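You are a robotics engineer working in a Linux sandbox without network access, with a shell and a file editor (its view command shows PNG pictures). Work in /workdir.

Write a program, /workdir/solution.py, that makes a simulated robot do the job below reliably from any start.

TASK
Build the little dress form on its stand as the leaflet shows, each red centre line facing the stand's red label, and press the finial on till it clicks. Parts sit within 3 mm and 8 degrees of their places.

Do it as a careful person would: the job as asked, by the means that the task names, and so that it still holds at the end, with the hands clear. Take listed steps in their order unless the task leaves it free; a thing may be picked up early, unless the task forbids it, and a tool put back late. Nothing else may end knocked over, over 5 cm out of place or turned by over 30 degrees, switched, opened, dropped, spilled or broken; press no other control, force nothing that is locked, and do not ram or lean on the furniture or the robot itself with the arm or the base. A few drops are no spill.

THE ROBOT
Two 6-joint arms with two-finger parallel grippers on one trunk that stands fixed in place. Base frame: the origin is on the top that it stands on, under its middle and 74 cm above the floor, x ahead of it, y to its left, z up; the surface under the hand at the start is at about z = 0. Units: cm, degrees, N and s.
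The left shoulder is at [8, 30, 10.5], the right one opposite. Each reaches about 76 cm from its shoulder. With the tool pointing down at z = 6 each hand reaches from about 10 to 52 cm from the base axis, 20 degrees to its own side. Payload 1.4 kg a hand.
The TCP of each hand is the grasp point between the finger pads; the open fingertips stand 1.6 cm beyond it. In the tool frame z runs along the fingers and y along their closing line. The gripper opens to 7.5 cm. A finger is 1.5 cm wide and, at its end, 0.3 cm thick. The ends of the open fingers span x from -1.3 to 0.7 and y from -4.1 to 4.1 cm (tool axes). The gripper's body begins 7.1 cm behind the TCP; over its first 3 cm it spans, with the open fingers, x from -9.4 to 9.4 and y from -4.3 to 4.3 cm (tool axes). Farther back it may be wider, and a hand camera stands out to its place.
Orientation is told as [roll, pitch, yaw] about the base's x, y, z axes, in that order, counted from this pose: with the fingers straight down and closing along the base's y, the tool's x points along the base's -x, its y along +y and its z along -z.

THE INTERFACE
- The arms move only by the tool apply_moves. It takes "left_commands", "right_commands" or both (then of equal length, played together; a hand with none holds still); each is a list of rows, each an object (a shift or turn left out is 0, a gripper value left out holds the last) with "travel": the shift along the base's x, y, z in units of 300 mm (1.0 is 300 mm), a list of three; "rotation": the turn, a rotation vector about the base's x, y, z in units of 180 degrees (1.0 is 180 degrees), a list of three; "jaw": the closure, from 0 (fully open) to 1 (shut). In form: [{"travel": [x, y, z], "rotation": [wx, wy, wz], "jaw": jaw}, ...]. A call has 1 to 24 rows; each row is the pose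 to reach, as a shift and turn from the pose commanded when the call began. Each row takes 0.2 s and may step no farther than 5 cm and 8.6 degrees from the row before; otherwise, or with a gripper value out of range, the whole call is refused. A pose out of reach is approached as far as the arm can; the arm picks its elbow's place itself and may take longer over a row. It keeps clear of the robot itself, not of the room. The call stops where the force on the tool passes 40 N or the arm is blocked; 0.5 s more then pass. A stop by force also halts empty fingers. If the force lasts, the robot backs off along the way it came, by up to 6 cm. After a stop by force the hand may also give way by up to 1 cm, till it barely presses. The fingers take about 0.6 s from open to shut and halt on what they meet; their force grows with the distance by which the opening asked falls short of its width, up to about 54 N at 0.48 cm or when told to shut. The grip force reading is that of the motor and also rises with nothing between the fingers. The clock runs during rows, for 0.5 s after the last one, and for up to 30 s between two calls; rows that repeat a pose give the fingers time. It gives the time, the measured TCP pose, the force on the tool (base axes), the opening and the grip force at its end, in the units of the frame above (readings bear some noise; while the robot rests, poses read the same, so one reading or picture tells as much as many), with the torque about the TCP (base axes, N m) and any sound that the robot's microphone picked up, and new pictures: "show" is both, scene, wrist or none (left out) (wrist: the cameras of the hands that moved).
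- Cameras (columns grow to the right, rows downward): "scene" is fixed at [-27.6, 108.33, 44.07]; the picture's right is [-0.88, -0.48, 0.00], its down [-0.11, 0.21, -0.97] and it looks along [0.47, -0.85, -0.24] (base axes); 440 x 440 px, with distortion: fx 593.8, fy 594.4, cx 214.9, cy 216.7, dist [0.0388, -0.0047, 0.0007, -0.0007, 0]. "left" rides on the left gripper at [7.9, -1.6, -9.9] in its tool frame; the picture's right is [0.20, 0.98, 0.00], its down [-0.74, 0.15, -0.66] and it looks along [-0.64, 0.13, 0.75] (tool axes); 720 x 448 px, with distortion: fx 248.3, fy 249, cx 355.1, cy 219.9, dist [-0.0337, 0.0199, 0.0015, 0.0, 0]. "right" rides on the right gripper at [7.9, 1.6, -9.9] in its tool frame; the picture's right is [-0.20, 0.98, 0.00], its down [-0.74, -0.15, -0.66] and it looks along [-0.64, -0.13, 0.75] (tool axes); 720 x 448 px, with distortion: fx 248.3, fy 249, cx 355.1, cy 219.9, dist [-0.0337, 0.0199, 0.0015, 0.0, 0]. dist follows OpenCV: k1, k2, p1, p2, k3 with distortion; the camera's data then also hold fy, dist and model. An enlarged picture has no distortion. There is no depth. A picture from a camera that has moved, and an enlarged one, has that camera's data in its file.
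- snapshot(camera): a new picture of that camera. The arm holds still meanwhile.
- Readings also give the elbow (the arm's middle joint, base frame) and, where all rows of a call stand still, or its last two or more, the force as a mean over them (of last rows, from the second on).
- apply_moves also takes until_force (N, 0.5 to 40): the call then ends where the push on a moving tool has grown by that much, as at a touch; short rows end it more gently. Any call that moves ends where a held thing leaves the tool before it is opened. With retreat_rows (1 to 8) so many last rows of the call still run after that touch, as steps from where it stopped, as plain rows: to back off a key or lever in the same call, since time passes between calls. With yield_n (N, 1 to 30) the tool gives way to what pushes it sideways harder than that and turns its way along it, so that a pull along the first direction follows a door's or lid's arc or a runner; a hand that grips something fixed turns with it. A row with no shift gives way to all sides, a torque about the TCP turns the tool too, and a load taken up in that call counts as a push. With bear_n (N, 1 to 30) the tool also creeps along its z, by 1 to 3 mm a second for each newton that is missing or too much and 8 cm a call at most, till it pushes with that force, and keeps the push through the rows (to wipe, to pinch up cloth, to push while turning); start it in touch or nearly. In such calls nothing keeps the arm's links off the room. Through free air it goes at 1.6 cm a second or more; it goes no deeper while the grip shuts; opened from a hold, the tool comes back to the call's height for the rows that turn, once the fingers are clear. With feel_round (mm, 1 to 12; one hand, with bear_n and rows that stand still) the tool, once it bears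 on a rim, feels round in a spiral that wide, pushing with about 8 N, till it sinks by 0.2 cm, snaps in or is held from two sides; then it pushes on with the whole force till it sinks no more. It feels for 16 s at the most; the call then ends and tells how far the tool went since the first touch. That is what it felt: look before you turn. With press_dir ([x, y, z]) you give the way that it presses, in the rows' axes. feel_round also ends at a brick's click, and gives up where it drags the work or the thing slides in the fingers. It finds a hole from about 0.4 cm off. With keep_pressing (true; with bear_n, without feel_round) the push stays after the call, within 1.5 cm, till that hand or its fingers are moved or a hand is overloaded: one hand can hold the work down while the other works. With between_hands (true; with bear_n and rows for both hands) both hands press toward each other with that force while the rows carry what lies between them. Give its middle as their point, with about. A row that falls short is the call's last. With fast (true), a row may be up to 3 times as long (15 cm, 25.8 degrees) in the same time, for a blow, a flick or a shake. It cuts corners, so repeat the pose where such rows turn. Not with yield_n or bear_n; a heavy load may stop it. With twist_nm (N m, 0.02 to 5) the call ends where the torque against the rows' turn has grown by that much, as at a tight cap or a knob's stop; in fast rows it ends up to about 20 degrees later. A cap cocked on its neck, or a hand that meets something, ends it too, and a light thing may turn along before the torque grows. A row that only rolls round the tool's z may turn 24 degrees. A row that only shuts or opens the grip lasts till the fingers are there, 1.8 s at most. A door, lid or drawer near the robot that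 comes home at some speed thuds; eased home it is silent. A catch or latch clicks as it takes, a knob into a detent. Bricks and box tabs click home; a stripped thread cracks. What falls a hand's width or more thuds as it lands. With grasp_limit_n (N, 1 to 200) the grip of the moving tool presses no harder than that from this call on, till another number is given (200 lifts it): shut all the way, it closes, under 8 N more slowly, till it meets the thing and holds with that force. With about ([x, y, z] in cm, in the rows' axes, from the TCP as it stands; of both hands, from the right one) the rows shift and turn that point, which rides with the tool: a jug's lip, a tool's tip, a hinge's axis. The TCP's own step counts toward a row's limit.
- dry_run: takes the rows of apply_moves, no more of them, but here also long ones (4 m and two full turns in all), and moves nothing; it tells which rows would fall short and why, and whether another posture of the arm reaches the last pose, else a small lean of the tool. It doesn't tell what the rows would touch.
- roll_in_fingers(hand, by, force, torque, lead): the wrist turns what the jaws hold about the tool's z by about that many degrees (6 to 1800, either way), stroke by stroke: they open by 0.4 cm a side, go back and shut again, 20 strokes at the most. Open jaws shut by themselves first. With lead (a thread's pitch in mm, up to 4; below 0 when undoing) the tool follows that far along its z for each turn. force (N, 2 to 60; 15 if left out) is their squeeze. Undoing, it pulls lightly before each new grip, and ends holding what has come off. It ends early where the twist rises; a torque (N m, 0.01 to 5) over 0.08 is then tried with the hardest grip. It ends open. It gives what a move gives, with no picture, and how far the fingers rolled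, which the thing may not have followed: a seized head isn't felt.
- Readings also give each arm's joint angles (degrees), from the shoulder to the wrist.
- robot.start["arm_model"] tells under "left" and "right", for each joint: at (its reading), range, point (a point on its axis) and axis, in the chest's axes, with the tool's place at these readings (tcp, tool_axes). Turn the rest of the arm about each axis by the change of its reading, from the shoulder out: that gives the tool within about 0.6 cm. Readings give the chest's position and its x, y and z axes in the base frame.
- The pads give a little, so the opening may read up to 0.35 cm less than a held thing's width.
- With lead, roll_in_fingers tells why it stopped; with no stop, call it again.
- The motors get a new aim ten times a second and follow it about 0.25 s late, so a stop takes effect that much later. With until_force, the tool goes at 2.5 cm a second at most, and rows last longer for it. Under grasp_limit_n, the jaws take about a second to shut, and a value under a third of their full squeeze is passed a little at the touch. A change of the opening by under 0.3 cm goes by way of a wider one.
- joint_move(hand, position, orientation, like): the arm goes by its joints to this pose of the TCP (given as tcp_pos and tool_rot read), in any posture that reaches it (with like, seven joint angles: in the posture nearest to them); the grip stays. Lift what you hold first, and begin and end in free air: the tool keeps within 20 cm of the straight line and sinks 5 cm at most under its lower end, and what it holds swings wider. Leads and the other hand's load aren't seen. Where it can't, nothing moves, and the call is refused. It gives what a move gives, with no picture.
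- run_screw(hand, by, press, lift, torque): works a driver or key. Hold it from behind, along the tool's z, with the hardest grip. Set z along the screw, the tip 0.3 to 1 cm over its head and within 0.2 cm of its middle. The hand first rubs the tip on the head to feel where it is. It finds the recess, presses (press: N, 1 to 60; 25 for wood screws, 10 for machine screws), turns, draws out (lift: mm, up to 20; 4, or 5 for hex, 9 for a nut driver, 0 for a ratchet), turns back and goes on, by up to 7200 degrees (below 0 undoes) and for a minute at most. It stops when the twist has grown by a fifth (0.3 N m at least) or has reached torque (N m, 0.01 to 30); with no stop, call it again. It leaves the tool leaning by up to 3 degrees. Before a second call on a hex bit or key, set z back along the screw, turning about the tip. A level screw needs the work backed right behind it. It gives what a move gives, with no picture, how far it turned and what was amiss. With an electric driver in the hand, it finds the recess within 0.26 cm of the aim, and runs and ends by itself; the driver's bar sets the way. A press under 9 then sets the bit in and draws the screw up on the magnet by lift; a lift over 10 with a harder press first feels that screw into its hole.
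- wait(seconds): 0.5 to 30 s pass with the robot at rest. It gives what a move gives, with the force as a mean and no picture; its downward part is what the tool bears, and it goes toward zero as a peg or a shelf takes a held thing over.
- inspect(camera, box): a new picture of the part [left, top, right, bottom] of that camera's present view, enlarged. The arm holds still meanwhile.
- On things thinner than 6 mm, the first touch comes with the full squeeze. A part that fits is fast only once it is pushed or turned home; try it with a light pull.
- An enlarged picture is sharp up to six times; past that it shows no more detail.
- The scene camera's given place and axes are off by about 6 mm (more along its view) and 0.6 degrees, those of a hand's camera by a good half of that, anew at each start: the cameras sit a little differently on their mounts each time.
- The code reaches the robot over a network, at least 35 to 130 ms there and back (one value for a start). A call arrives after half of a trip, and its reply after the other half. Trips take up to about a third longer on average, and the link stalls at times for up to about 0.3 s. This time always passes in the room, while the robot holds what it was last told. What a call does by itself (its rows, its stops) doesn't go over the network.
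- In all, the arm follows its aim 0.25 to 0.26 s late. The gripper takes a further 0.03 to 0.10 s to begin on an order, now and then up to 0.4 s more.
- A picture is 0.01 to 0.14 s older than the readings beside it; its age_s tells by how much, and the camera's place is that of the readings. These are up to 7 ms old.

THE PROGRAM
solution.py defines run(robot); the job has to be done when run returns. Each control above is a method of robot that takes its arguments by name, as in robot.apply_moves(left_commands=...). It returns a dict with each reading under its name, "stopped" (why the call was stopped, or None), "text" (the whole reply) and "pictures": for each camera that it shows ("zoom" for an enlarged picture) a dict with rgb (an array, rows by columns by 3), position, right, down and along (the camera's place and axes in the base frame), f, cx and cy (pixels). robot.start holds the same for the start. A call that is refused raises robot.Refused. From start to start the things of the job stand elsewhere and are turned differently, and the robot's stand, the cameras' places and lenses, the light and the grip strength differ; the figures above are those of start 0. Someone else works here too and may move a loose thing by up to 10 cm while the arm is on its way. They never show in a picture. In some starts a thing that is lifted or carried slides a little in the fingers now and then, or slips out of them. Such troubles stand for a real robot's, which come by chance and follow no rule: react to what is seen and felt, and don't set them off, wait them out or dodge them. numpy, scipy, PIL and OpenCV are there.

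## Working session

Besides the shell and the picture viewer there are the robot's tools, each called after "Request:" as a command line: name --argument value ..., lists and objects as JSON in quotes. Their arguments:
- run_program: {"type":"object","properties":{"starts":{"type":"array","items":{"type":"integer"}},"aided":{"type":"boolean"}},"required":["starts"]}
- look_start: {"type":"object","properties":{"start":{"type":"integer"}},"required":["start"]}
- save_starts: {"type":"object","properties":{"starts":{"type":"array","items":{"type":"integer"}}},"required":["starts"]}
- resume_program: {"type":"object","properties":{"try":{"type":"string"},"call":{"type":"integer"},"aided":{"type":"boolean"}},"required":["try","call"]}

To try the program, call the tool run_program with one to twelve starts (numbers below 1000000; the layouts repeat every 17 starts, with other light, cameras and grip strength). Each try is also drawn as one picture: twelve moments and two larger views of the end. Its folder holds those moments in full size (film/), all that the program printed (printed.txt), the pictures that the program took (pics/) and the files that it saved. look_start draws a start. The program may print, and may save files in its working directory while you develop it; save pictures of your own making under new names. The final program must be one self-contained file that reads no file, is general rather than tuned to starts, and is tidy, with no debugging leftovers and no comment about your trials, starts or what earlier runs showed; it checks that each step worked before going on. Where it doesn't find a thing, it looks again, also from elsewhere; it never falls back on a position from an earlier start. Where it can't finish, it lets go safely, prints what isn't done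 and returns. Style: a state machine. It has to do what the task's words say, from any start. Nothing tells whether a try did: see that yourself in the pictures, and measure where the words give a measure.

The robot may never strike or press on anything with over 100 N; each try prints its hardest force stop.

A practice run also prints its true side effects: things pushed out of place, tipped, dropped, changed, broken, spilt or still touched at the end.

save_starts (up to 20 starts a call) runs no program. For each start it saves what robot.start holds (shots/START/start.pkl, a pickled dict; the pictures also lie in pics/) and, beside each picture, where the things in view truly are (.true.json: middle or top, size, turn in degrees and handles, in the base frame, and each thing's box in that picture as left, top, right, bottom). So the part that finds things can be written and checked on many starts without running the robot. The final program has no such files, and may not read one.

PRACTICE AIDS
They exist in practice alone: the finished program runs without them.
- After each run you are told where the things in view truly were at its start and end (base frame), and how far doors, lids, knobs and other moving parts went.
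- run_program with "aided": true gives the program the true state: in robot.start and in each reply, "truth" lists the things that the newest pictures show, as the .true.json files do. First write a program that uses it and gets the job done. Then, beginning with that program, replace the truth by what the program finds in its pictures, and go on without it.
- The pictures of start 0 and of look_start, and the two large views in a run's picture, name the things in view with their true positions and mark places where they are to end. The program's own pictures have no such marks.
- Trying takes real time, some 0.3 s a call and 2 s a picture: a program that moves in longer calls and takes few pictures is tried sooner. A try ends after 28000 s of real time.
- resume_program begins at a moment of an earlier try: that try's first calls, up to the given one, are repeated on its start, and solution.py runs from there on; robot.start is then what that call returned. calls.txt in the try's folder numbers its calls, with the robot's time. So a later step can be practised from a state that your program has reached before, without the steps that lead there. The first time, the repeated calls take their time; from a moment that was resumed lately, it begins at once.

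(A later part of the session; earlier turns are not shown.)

View /workdir/v/sc1.png

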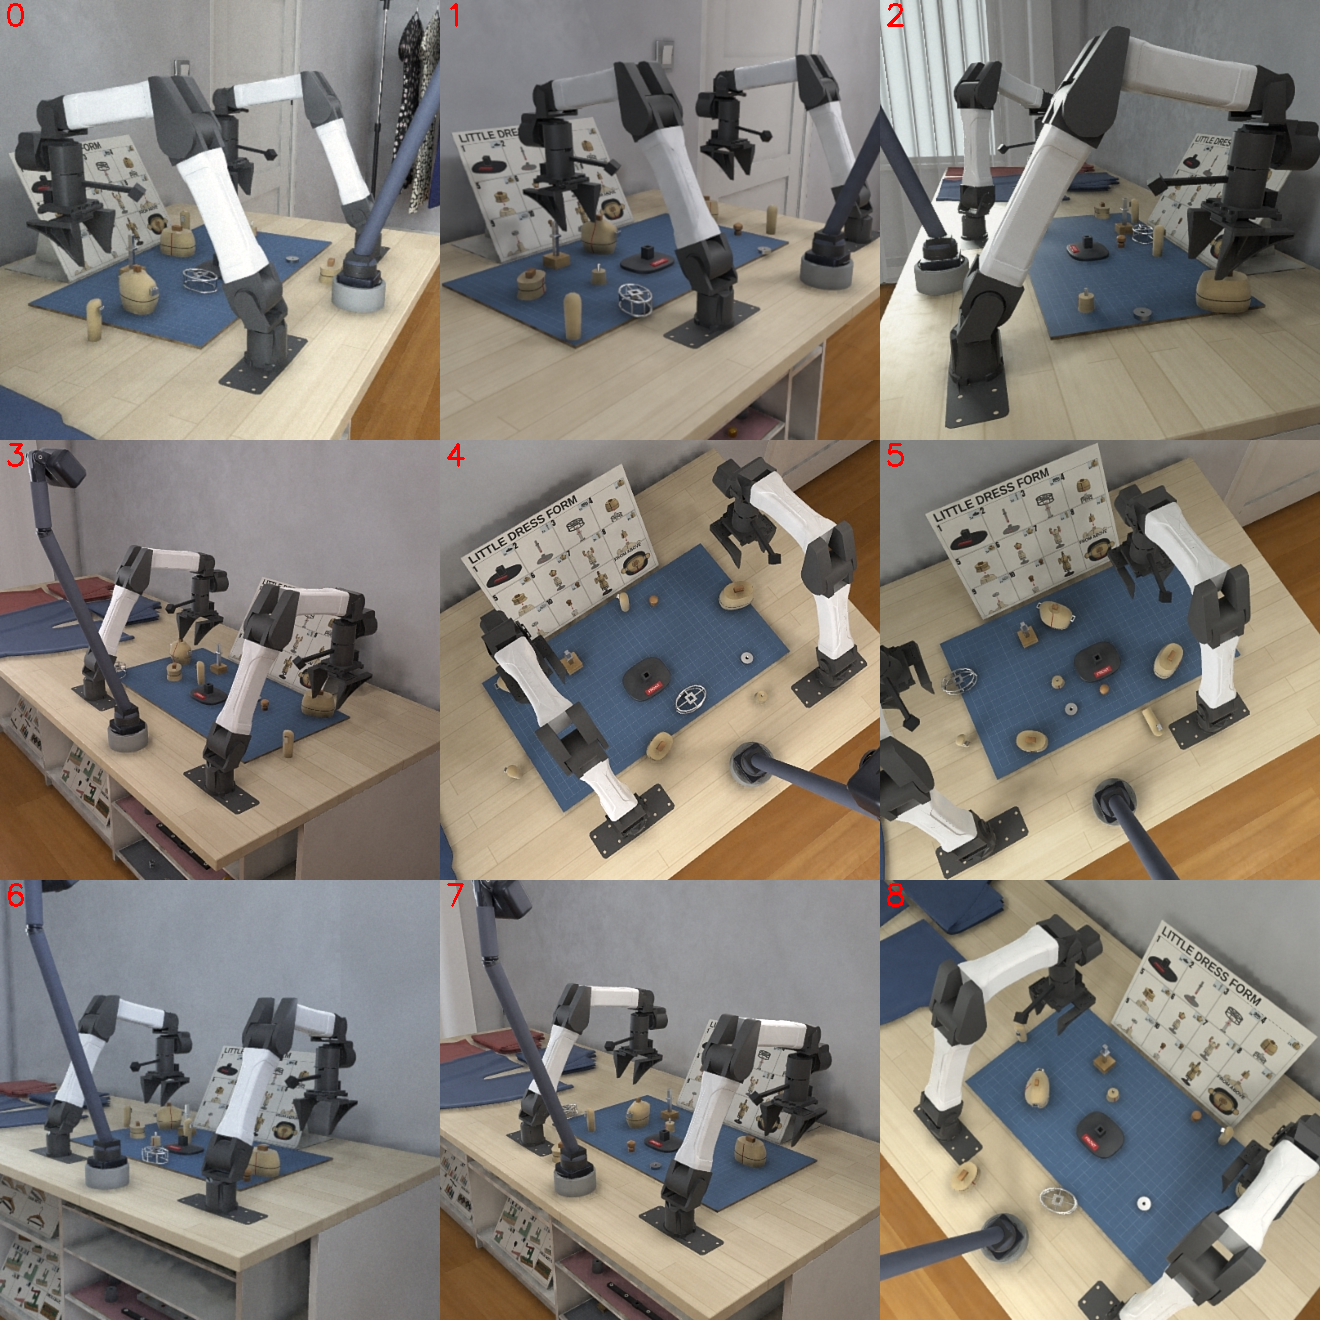

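View /workdir/v/sc2.png

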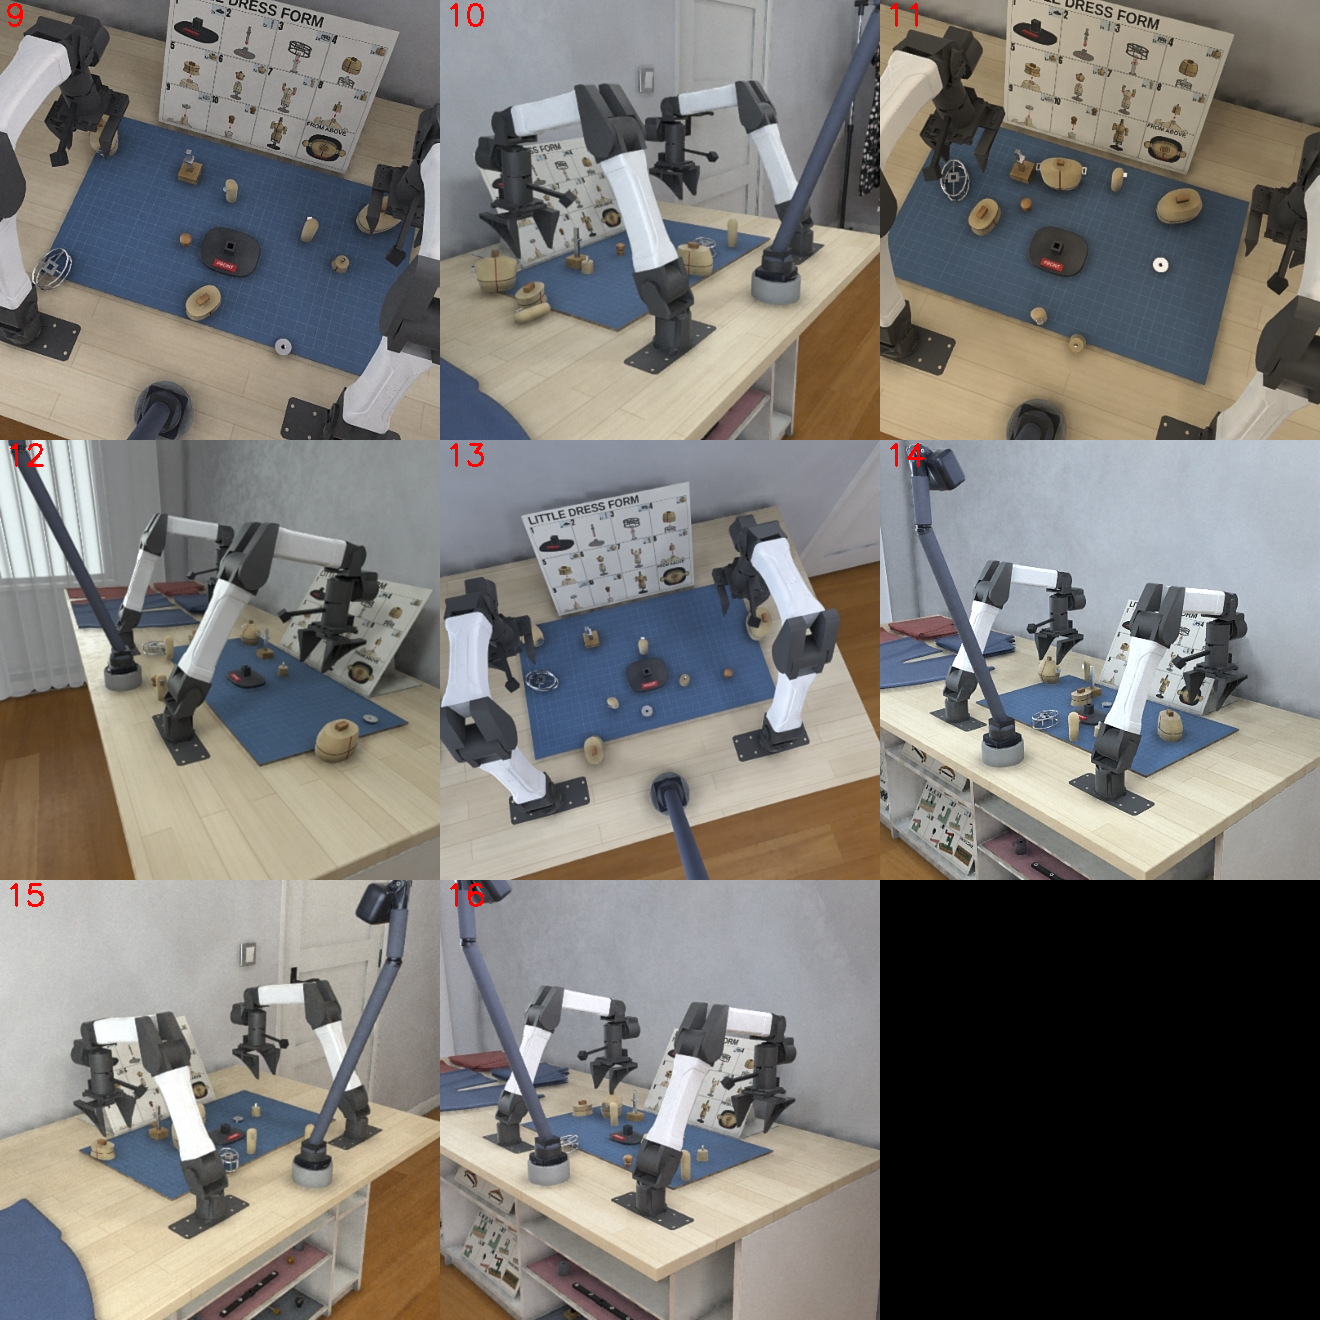

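```bash
cd /workdir; cat > solution.py <<'E'
import numpy as np, cv2, pickle
def run(robot):
    for i,box in enumerate([[110,0,250,140],[220,10,360,150],[110,60,250,200],[220,60,360,200],[70,130,220,280],[130,190,310,370]]):
        r=robot.inspect(camera='scene',box=box)
        print(r['text'])
        print({k:(v if k!='rgb' else v.shape) for k,v in r['pictures']['zoom'].items()})
    print(robot.start.get('truth'))
    print([a for a in dir(robot) if not a.startswith('_')])
E
```

```text
(no output)
```

Request:
run_program --starts '[11]' --aided true

```text
start 11: the program ran to its end; ended at 0 s after 6 calls; force stops 0; side effects: none; picture: runs/003_start11/film.png
truly, at the start (base frame, cm): square form pole middle [45.6, 21.0, 5.4], turned -90.0 degrees; skirt cage middle [38.9, 33.4, 2.1], turned 25.0 degrees; hip section middle [47.7, -12.4, 4.0], turned 121.0 degrees; waist section middle [33.4, 24.4, 2.8], turned -11.0 degrees; bust section middle [46.5, 12.5, 4.8], turned -77.0 degrees; neck section middle [15.6, -1.7, 2.3], turned -124.0 degrees; form arm middle [49.1, 1.0, 4.2], turned 103.0 degrees; form arm middle [17.8, 6.2, 4.2], turned 32.0 degrees; neck plate middle [35.4, -12.2, 1.0], turned -13.0 degrees; wooden finial middle [38.5, 17.3, 2.1], turned 35.0 degrees; blue project board middle [35.6, 8.0, 1.4], turned -90.0 degrees; small form stand middle [31.6, 8.0, 2.6], turned -90.0 degrees; dress form leaflet middle [65.9, 9.2, 13.3], turned -89.0 degrees
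truly, at the end (base frame, cm): square form pole middle [45.6, 21.0, 5.4], turned -90.0 degrees; skirt cage middle [38.9, 33.4, 2.1], turned 25.0 degrees; hip section middle [47.7, -12.4, 4.0], turned 121.0 degrees; waist section middle [33.4, 24.4, 2.8], turned -11.0 degrees; bust section middle [46.5, 12.5, 4.8], turned -77.0 degrees; neck section middle [15.6, -1.7, 2.3], turned -124.0 degrees; form arm middle [49.1, 1.0, 4.2], turned 103.0 degrees; form arm middle [17.8, 6.2, 4.2], turned 32.0 degrees; neck plate middle [35.4, -12.2, 1.0], turned -13.0 degrees; wooden finial middle [38.5, 17.3, 2.1], turned 35.0 degrees; blue project board middle [35.6, 8.0, 1.4], turned -90.0 degrees; small form stand middle [31.6, 8.0, 2.6], turned -90.0 degrees; dress form leaflet middle [65.9, 9.2, 13.3], turned -89.0 degrees
n': array([-0.8869, -0.2908, -0.3588]), 'along': array([ 0.341 ,  0.1118, -0.9334]), 'f': 1553.3, 'cx': -16.3, 'cy': 492.1, 'age_s': 0.04, 'rgb': (440, 440, 3)}
2.94 times; it has an f, cx and cy of its own
{'position': array([ 6.71, -8.22, 95.42]), 'right': array([ 0.3116, -0.9502,  0.    ]), 'down': array([-0.8869, -0.2908, -0.3588]), 'along': array([ 0.341 ,  0.1118, -0.9334]), 'f': 1447.7, 'cx': 424.4, 'cy': 254.3, 'age_s': 0.02, 'rgb': (440, 440, 3)}
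2.45 times; it has an f, cx and cy of its own
{'position': array([ 6.71, -8.22, 95.42]), 'right': array([ 0.3116, -0.9502,  0.    ]), 'down': array([-0.8869, -0.2908, -0.3588]), 'along': array([ 0.341 ,  0.1118, -0.9334]), 'f': 1206.3, 'cx': 207.5, 'cy': 66.0, 'age_s': 0.024, 'rgb': (440, 440, 3)}
[{'name': 'square form pole', 'centre': [45.6, 21.0, 5.4], 'size': [1.8, 1.8, 9.6], 'yaw': -90.0, 'tilt': 0, 'foot_top_z': [0.6, 10.2]}, {'name': 'skirt cage', 'centre': [38.9, 33.4, 2.1], 'size': [8.8, 5.6, 3.1], 'yaw': 25.0, 'tilt': 0, 'foot_top_z': [0.5, 3.6]}, {'name': 'hip section', 'centre': [47.7, -12.4, 4.0], 'size': [9.0, 5.7, 6.8], 'yaw': 121.0, 'tilt': 0, 'foot_top_z': [0.6, 7.4]}, {'name': 'waist section', 'centre': [33.4, 24.4, 2.8], 'size': [7.3, 4.8, 4.4], 'yaw': -11.0, 'tilt': 0, 'foot_top_z': [0.6, 5.0]}, {'name': 'bust section', 'centre': [46.5, 12.5, 4.8], 'size': [10.2, 5.8, 8.4], 'yaw': -77.0, 'tilt': 0, 'foot_top_z': [0.6, 9.0]}, {'name': 'neck section', 'centre': [15.6, -1.7, 2.3], 'size': [3.3, 2.8, 3.9], 'yaw': -124.0, 'tilt': 18, 'foot_top_z': [-0.2, 4.8]}, {'name': 'form arm', 'centre': [49.1, 1.0, 4.2], 'size': [3.0, 2.7, 7.2], 'yaw': 103.0, 'tilt': 0, 'foot_top_z': [0.6, 7.8]}, {'name': 'form arm', 'centre': [17.8, 6.2, 4.2], 'size': [3.0, 2.7, 7.2], 'yaw': 32.0, 'tilt': 0, 'foot_top_z': [0.6, 7.8]}, {'name': 'neck plate', 'centre': [35.4, -12.2, 1.0], 'size': [3.0, 3.0, 0.8], 'yaw': -13.0, 'tilt': 0, 'foot_top_z': [0.6, 1.4]}, {'name': 'wooden finial', 'centre': [38.5, 17.3, 2.1], 'size': [2.3, 2.3, 3.0], 'yaw': 35.0, 'tilt': 0, 'foot_top_z': [0.6, 3.6]}, {'name': 'blue project board', 'centre': [35.6, 8.0, 1.4], 'size': [68.0, 38.0, 2.8], 'yaw': -90.0, 'tilt': 0, 'foot_top_z': [0.0, 2.8]}, {'name': 'small form stand', 'centre': [31.6, 8.0, 2.6], 'size':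 [11.6, 9.3, 4.0], 'yaw': -90.0, 'tilt': 0, 'foot_top_z': [0.6, 4.6]}, {'name': 'dress form leaflet', 'centre': [65.9, 9.2, 13.3], 'size': [42.0, 19.3, 26.5], 'yaw': -89.0, 'tilt': 0, 'foot_top_z': [0.0, 26.5]}]
['Refused', 'start']
```

```bash
cd /workdir; cat > lib0.py <<'E'
import numpy as np, cv2, pickle
from scipy.spatial.transform import Rotation as Rot
R0=np.diag([-1.,1,-1])
def rpy(r,p,y): return Rot.from_euler('xyz',[r,p,y],degrees=True).as_matrix()@R0
class B:
    def __init__(s,robot):
        s.r=robot; s.last=robot.start; s.n=0
    def pose(s,h):
        return np.array(s.last[h+'_tcp_pos'],float), rpy(*s.last[h+'_tool_rot'])
    def upd(s,r):
        if 'left_tcp_pos' in r or 'right_tcp_pos' in r: s.last={**s.last,**r}
        return r
    def rel(s,h,d,w=(0,0,0),jaw=None,step=4.5,astep=8,**k):
        d=np.array(d,float); w=np.array(w,float)
        n=max(1,int(np.ceil(max(np.linalg.norm(d)/step,np.linalg.norm(w)/astep))))
        while n>0:
            m=min(n,24)
            rows=[dict(travel=list(d*(i+1)/n/30),rotation=list(w*(i+1)/n/180)) for i in range(m)]
            if jaw is not None:
                for r in rows: r['jaw']=jaw
            r=s.upd(s.r.apply_moves(**{h+'_commands':rows},**k))
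            if r['stopped']: print('STOP',r['stopped']); break
            d=d*(n-m)/n; w=w*(n-m)/n; n-=m
        return r
    def goto(s,h,p,R,it=1,**k):
        for i in range(it):
            p0,R1=s.pose(h)
            r=s.rel(h,np.array(p)-p0,Rot.from_matrix(R@R1.T).as_rotvec(degrees=True),**k)
        return r
    def save(s,name,r):
        pickle.dump({**s.last,**r},open(name+'.pkl','wb'))
E
cat lib0.py > solution.py; cat >> solution.py <<'E'
def run(robot):
    b=B(robot)
    h='left'
    r=b.goto(h,[38,29,25],rpy(0,0,0)); print(r['text'])
    r=b.goto(h,[42,12,36],rpy(0,-50,0)); print(r['text'])
    r=robot.snapshot(camera=h); print(r['text'], r.keys())
    for box in [[150,0,360,130],[340,0,550,130],[150,100,360,230],[340,100,550,230]]:
        robot.inspect(camera=h,box=box)
    r=b.goto(h,[44,12,30],rpy(0,-50,0)); print(r['text'])
    r=robot.snapshot(camera=h)
E
```

```text
(no output)
```

Request:
run_program --starts '[11]' --aided true

```text
start 11: the program ran to its end; ended at 4 s after 9 calls; force stops 0; side effects: none; picture: runs/004_start11/film.png
truly, at the start (base frame, cm): square form pole middle [45.6, 21.0, 5.4], turned -90.0 degrees; skirt cage middle [38.9, 33.4, 2.1], turned 25.0 degrees; hip section middle [47.7, -12.4, 4.0], turned 121.0 degrees; waist section middle [33.4, 24.4, 2.8], turned -11.0 degrees; bust section middle [46.5, 12.5, 4.8], turned -77.0 degrees; neck section middle [15.6, -1.7, 2.3], turned -124.0 degrees; form arm middle [49.1, 1.0, 4.2], turned 103.0 degrees; form arm middle [17.8, 6.2, 4.2], turned 32.0 degrees; neck plate middle [35.4, -12.2, 1.0], turned -13.0 degrees; wooden finial middle [38.5, 17.3, 2.1], turned 35.0 degrees; blue project board middle [35.6, 8.0, 1.4], turned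 -90.0 degrees; small form stand middle [31.6, 8.0, 2.6], turned -90.0 degrees; dress form leaflet middle [65.9, 9.2, 13.3], turned -89.0 degrees
truly, at the end (base frame, cm): square form pole middle [45.6, 21.0, 5.4], turned -90.0 degrees; skirt cage middle [38.9, 33.4, 2.1], turned 25.0 degrees; hip section middle [47.7, -12.4, 4.0], turned 121.0 degrees; waist section middle [33.4, 24.4, 2.8], turned -11.0 degrees; bust section middle [46.5, 12.5, 4.8], turned -77.0 degrees; neck section middle [15.6, -1.7, 2.3], turned -124.0 degrees; form arm middle [49.1, 1.0, 4.2], turned 103.0 degrees; form arm middle [17.8, 6.2, 4.2], turned 32.0 degrees; neck plate middle [35.4, -12.2, 1.0], turned -13.0 degrees; wooden finial middle [38.5, 17.3, 2.1], turned 35.0 degrees; dress form leaflet middle [65.9, 9.2, 13.3], turned -89.0 degrees; blue project board middle [35.6, 8.0, 1.4], turned -90.0 degrees; small form stand middle [31.6, 8.0, 2.6], turned -90.0 degrees
clock: 1.0
left_tcp_pos: [39.39, 29.49, 15.06]
left_tool_rot: [-0.5, 0.8, -0.2]
left_force: [-2.1, -0.7, -2.2]
left_wrist_torque: [0.0, -0.03, -0.01]
left_finger_gap: 7.51
left_grasp_force: 0.0
left_joint angles: [0.6, 25.4, 0.0, 67.7, 87.7, 89.5, 0.4]
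left_elbow: [19.29, 29.89, 34.29]
left hand out of reach, approached as far as the arm can: row 2 (row 2: joint 4 at its end (1 is at the shoulder); short by 2.8 cm and 0.0 degrees)
right_tcp_pos: [39.86, -29.63, 11.9]
right_tool_rot: [0.3, 1.8, -0.2]
right_force: [-0.2, 0.0, 0.5]
right_wrist_torque: [0.02, 0.02, 0.02]
right_finger_gap: 7.51
right_grasp_force: 0.0
right_joint angles: [0.4, 26.7, 0.0, 73.3, 81.9, 89.7, 0.6]
right_elbow: [19.9, -29.92, 34.12]
left joints allow a turn about the tool's z of: [120.0, -120.0]
chest position: [0.01, 0.01, 10.49]
chest axes: [[1.0, 0.0, 0.0], [0.0, 1.0, 0.0], [0.0, 0.0, 1.0]]
clock: 3.0
left_tcp_pos: [41.81, 11.89, 36.27]
left_tool_rot: [-0.6, -50.3, 0.3]
left_force: [1.5, 0.3, 1.3]
left_wrist_torque: [0.0, 0.04, 0.0]
left_finger_gap: 7.51
left_grasp_force: 0.1
left_joint angles: [34.9, 20.8, 0.0, 29.2, 85.2, 115.8, 24.1]
left_elbow: [15.29, 23.51, 35.19]
right_tcp_pos: [39.86, -29.63, 11.9]
right_tool_rot: [0.3, 1.8, -0.2]
right_force: [0.0, -0.2, 0.2]
right_wrist_torque: [0.0, -0.01, 0.03]
right_finger_gap: 7.51
right_grasp_force: 0.0
right_joint angles: [0.4, 26.7, 0.0, 73.3, 81.9, 89.7, 0.6]
right_elbow: [19.9, -29.92, 34.12]
left joints allow a turn about the tool's z of: [150.0, -90.0]
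chest position: [0.01, 0.01, 10.49]
chest axes: [[1.0, 0.0, 0.0], [0.0, 1.0, 0.0], [0.0, 0.0, 1.0]]
taken dict_keys(['stopped', 'text', 'taken', 'truth', 'pictures'])
clock: 4.3
left_tcp_pos: [44.14, 11.94, 29.81]
left_tool_rot: [0.4, -49.9, 0.3]
left_force: [1.3, -2.4, 2.1]
left_wrist_torque: [0.05, 0.05, 0.05]
left_finger_gap: 7.51
left_grasp_force: 0.0
left_joint angles: [32.8, 10.0, 0.0, 63.7, 61.6, 115.1, 22.8]
left_elbow: [11.49, 26.38, 36.5]
right_tcp_pos: [39.86, -29.63, 11.9]
right_tool_rot: [0.3, 1.8, -0.2]
right_force: [1.9, -0.2, 0.5]
right_wrist_torque: [0.01, 0.02, 0.0]
right_finger_gap: 7.51
right_grasp_force: 0.1
right_joint angles: [0.4, 26.7, 0.0, 73.3, 81.9, 89.7, 0.6]
right_elbow: [19.9, -29.92, 34.12]
left joints allow a turn about the tool's z of: [140.0, -90.0]
chest position: [0.01, 0.01, 10.49]
chest axes: [[1.0, 0.0, 0.0], [0.0, 1.0, 0.0], [0.0, 0.0, 1.0]]
```

```bash
cd /workdir; ls -R runs/004_start11 | head -60; cat runs/004_start11/calls.txt; python3 -c "
import cv2,glob
for f in sorted(glob.glob('runs/004_start11/pics/*.png')):
    m=cv2.imread(f); print(f,m.shape); cv2.imwrite('v/r_'+f.split('/')[-1],m[::-1,::-1])
"
```

```text
runs/004_start11:
calls.txt
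film
film.png
pics
printed.txt
solution.py

runs/004_start11/film:
00_0s.png
01_0s.png
02_0s.png
03_0s.png
04_0s.png
05_0s.png
06_4s.png
07_4s.png
08_4s.png
09_4s.png
10_4s.png
11_4s.png

runs/004_start11/pics:
000_left.json
000_left.png
000_right.json
000_right.png
000_scene.json
000_scene.png
003_left.json
003_left.png
004_zoom.json
004_zoom.png
005_zoom.json
005_zoom.png
006_zoom.json
006_zoom.png
007_zoom.json
007_zoom.png
009_left.json
009_left.png
1 1.0 s apply_moves
2 3.0 s apply_moves
3 3.0 s snapshot
4 3.1 s inspect
5 3.2 s inspect
6 3.2 s inspect
7 3.3 s inspect
8 4.3 s apply_moves
9 4.4 s snapshot
runs/004_start11/pics/000_left.png (448, 720, 3)
runs/004_start11/pics/000_right.png (448, 720, 3)
runs/004_start11/pics/000_scene.png (440, 440, 3)
runs/004_start11/pics/003_left.png (448, 720, 3)
runs/004_start11/pics/004_zoom.png (450, 720, 3)
runs/004_start11/pics/005_zoom.png (450, 720, 3)
runs/004_start11/pics/006_zoom.png (450, 720, 3)
runs/004_start11/pics/007_zoom.png (450, 720, 3)
runs/004_start11/pics/009_left.png (448, 720, 3)
```

View /workdir/v/r_003_left.png

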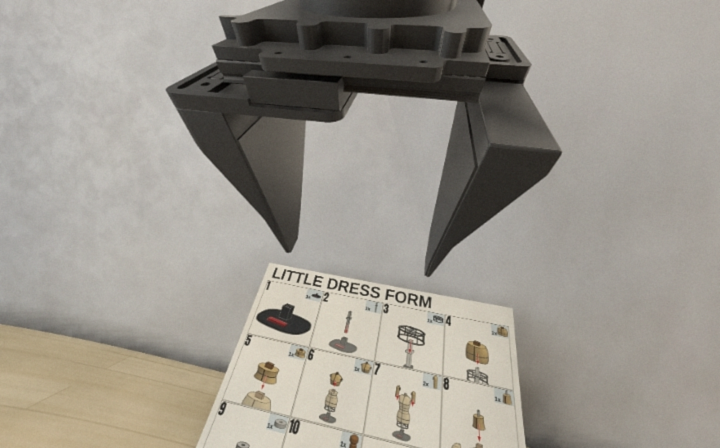

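View /workdir/v/r_004_zoom.png

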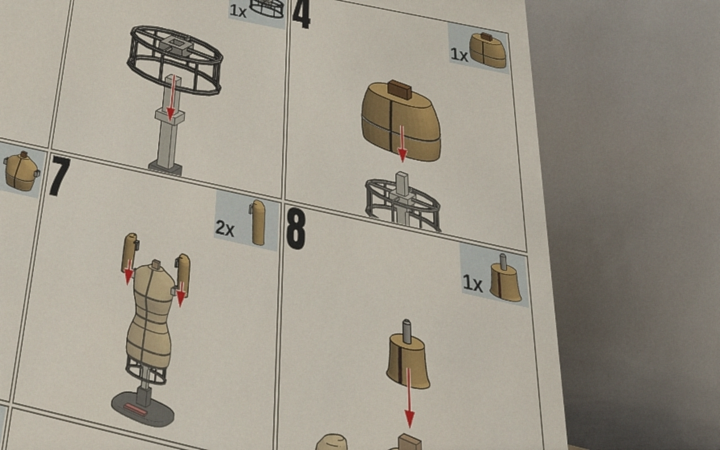

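```bash
cd /workdir; cat >> lib0.py <<'E'
def proj(pic,P):
    P=np.atleast_2d(P)-pic['position']
    x=P@pic['right']/(P@pic['along']); y=P@pic['down']/(P@pic['along'])
    if 'dist' in pic:
        k1,k2,p1,p2,k3=pic['dist']; r2=x*x+y*y; g=1+k1*r2+k2*r2*r2+k3*r2**3
        x,y=x*g+2*p1*x*y+p2*(r2+2*x*x),y*g+p1*(r2+2*y*y)+2*p2*x*y
    return np.c_[pic['f']*x+pic['cx'],pic.get('fy',pic['f'])*y+pic['cy']]
def zoom_at(robot,h,pic,P,size):
    u,v=proj(pic,P)[0]; d=(np.array(P)-pic['position'])@pic['along']
    hh=max(38,size/d*pic['f']/2); w=hh*1.6
    u=np.clip(u,w,720-w); v=np.clip(v,hh,448-hh)
    return robot.inspect(camera=h,box=[int(u-w),int(v-hh),int(u+w),int(v+hh)])
E
cat lib0.py > solution.py; cat >> solution.py <<'E'
def run(robot):
    b=B(robot)
    h='left'
    r=b.goto(h,[42,20,25],rpy(0,-35,0))
    r=b.goto(h,[46,10,29],rpy(0,-38,0)); print(r['text'])
    r=robot.snapshot(camera=h)
    for v in (0,75,150):
        for u in (150,260,370,480):
            robot.inspect(camera=h,box=[u-20,v,u+140,v+100])
    T=robot.start['truth']
    for p in ([40,12,20],[35,28,17],[30,15,17]):
        r=b.goto(h,p,rpy(0,-25,0))
        pic=robot.snapshot(camera=h)['pictures'][h]
        for t in T:
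            if t['size'][0]>20: continue
            u,v=proj(pic,t['centre'])[0]
            d=(np.array(t['centre'])-pic['position'])@pic['along']
            if d>0 and 40<u<680 and 20<v<230:
                print(t['name']); zoom_at(robot,h,pic,t['centre'],max(t['size'])*1.3)
E
```

```text
(no output)
```

Request:
run_program --starts '[11]' --aided true

```text
start 11: the program ran to its end; ended at 10 s after 39 calls; force stops 0; side effects: none; picture: runs/005_start11/film.png
truly, at the start (base frame, cm): square form pole middle [45.6, 21.0, 5.4], turned -90.0 degrees; skirt cage middle [38.9, 33.4, 2.1], turned 25.0 degrees; hip section middle [47.7, -12.4, 4.0], turned 121.0 degrees; waist section middle [33.4, 24.4, 2.8], turned -11.0 degrees; bust section middle [46.5, 12.5, 4.8], turned -77.0 degrees; neck section middle [15.6, -1.7, 2.3], turned -124.0 degrees; form arm middle [49.1, 1.0, 4.2], turned 103.0 degrees; form arm middle [17.8, 6.2, 4.2], turned 32.0 degrees; neck plate middle [35.4, -12.2, 1.0], turned -13.0 degrees; wooden finial middle [38.5, 17.3, 2.1], turned 35.0 degrees; blue project board middle [35.6, 8.0, 1.4], turned -90.0 degrees; small form stand middle [31.6, 8.0, 2.6], turned -90.0 degrees; dress form leaflet middle [65.9, 9.2, 13.3], turned -89.0 degrees
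truly, at the end (base frame, cm): square form pole middle [45.6, 21.0, 5.4], turned -90.0 degrees; skirt cage middle [38.9, 33.4, 2.1], turned 25.0 degrees; hip section middle [47.7, -12.4, 4.0], turned 121.0 degrees; waist section middle [33.4, 24.4, 2.8], turned -11.0 degrees; bust section middle [46.5, 12.5, 4.8], turned -77.0 degrees; neck section middle [15.6, -1.7, 2.3], turned -124.0 degrees; form arm middle [49.1, 1.0, 4.2], turned 103.0 degrees; form arm middle [17.8, 6.2, 4.2], turned 32.0 degrees; neck plate middle [35.4, -12.2, 1.0], turned -13.0 degrees; wooden finial middle [38.5, 17.3, 2.1], turned 35.0 degrees; small form stand middle [31.6, 8.0, 2.6], turned -90.0 degrees; blue project board middle [35.6, 8.0, 1.4], turned -90.0 degrees; dress form leaflet middle [65.9, 9.2, 13.3], turned -89.0 degrees
clock: 3.0
left_tcp_pos: [45.77, 10.42, 29.11]
left_tool_rot: [-0.8, -39.0, 0.2]
left_force: [-1.8, 2.9, -2.9]
left_wrist_torque: [-0.04, -0.03, -0.03]
left_finger_gap: 7.51
left_grasp_force: 0.1
left_joint angles: [30.6, 32.6, 0.0, 25.2, 87.0, 108.1, 24.8]
left_elbow: [19.99, 21.71, 32.69]
left hand out of reach, approached as far as the arm can: row 3 (row 3: joint 4 at its end (1 is at the shoulder); short by 0.6 cm and 0.0 degrees)
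right_tcp_pos: [39.86, -29.63, 11.9]
right_tool_rot: [0.3, 1.8, -0.2]
right_force: [-0.5, -0.2, 0.0]
right_wrist_torque: [0.0, -0.01, 0.03]
right_finger_gap: 7.51
right_grasp_force: 0.0
right_joint angles: [0.4, 26.7, 0.0, 73.3, 81.9, 89.7, 0.6]
right_elbow: [19.9, -29.92, 34.12]
left joints allow a turn about the tool's z of: [10.0, -90.0]
chest position: [0.01, 0.01, 10.49]
chest axes: [[1.0, 0.0, 0.0], [0.0, 1.0, 0.0], [0.0, 0.0, 1.0]]
square form pole
skirt cage
hip section
bust section
form arm
square form pole
skirt cage
bust section
form arm
wooden finial
square form pole
skirt cage
hip section
waist section
bust section
form arm
wooden finial
small form stand
```

```bash
cd /workdir; cat > mont.py <<'E'
import cv2,sys,numpy as np,glob
def mont(files,out,cols=3,w=640,flip=True):
    ims=[]
    for f in files:
        m=cv2.imread(f) if isinstance(f,str) else f
        if flip: m=m[::-1,::-1]
        h=int(w*0.625)
        s=min(w/m.shape[1],h/m.shape[0])
        m=cv2.resize(m,None,fx=s,fy=s,interpolation=cv2.INTER_AREA if s<1 else cv2.INTER_CUBIC)
        c=np.zeros((h,w,3),np.uint8); c[:m.shape[0],:m.shape[1]]=m[:h,:w]
        if isinstance(f,str): cv2.putText(c,f.split('/')[-1][:-4],(5,15),0,0.5,(0,255,255),1)
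        ims.append(c)
    while len(ims)%cols: ims.append(np.zeros_like(ims[0]))
    cv2.imwrite(out,np.vstack([np.hstack(ims[i:i+cols]) for i in range(0,len(ims),cols)]))
if __name__=='__main__':
    mont(sys.argv[4:],sys.argv[1],int(sys.argv[2]),int(sys.argv[3]))
E
ls runs/005_start11/pics/*.png; python3 mont.py v/a.png 3 600 $(ls runs/005_start11/pics/0{04,05,06,07,08,09,10,11,12,13,14,15}_zoom.png)
```

```text
runs/005_start11/pics/000_left.png
runs/005_start11/pics/000_right.png
runs/005_start11/pics/000_scene.png
runs/005_start11/pics/003_left.png
runs/005_start11/pics/004_zoom.png
runs/005_start11/pics/005_zoom.png
runs/005_start11/pics/006_zoom.png
runs/005_start11/pics/007_zoom.png
runs/005_start11/pics/008_zoom.png
runs/005_start11/pics/009_zoom.png
runs/005_start11/pics/010_zoom.png
runs/005_start11/pics/011_zoom.png
runs/005_start11/pics/012_zoom.png
runs/005_start11/pics/013_zoom.png
runs/005_start11/pics/014_zoom.png
runs/005_start11/pics/015_zoom.png
runs/005_start11/pics/018_left.png
runs/005_start11/pics/019_zoom.png
runs/005_start11/pics/020_zoom.png
runs/005_start11/pics/021_zoom.png
runs/005_start11/pics/022_zoom.png
runs/005_start11/pics/023_zoom.png
runs/005_start11/pics/025_left.png
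runs/005_start11/pics/026_zoom.png
runs/005_start11/pics/027_zoom.png
runs/005_start11/pics/028_zoom.png
runs/005_start11/pics/029_zoom.png
runs/005_start11/pics/030_zoom.png
runs/005_start11/pics/032_left.png
runs/005_start11/pics/033_zoom.png
runs/005_start11/pics/034_zoom.png
runs/005_start11/pics/035_zoom.png
runs/005_start11/pics/036_zoom.png
runs/005_start11/pics/037_zoom.png
runs/005_start11/pics/038_zoom.png
runs/005_start11/pics/039_zoom.png
runs/005_start11/pics/040_zoom.png
```

View /workdir/v/a.png

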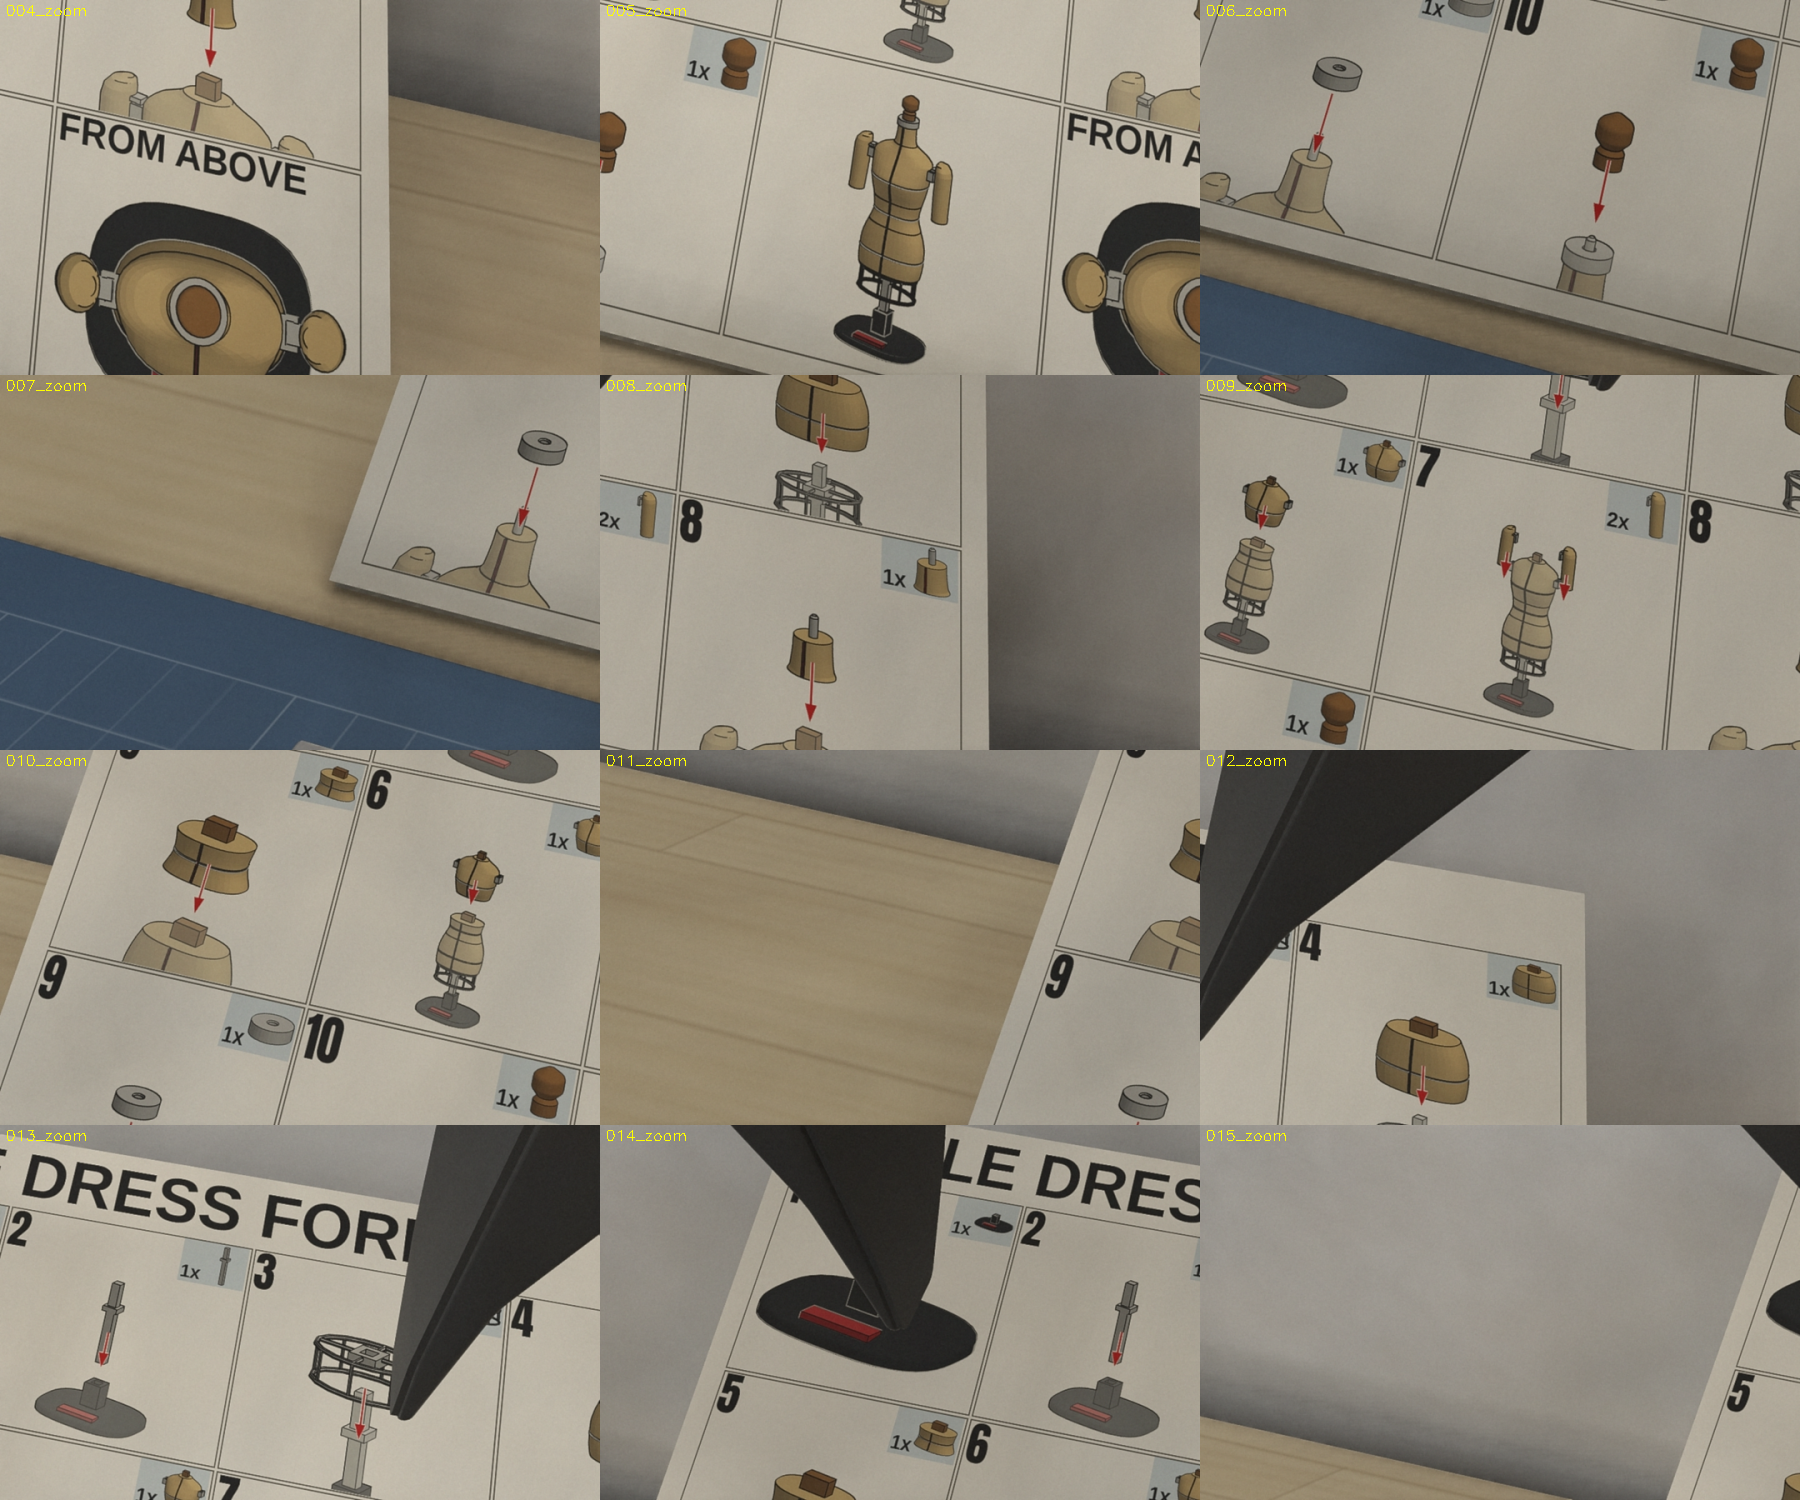

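```bash
cd /workdir; python3 mont.py v/a.png 3 600 $(ls runs/005_start11/pics/0{19,20,21,22,23,27,28,30,33,36,38,40}_zoom.png)
```

```text
(no output)
```

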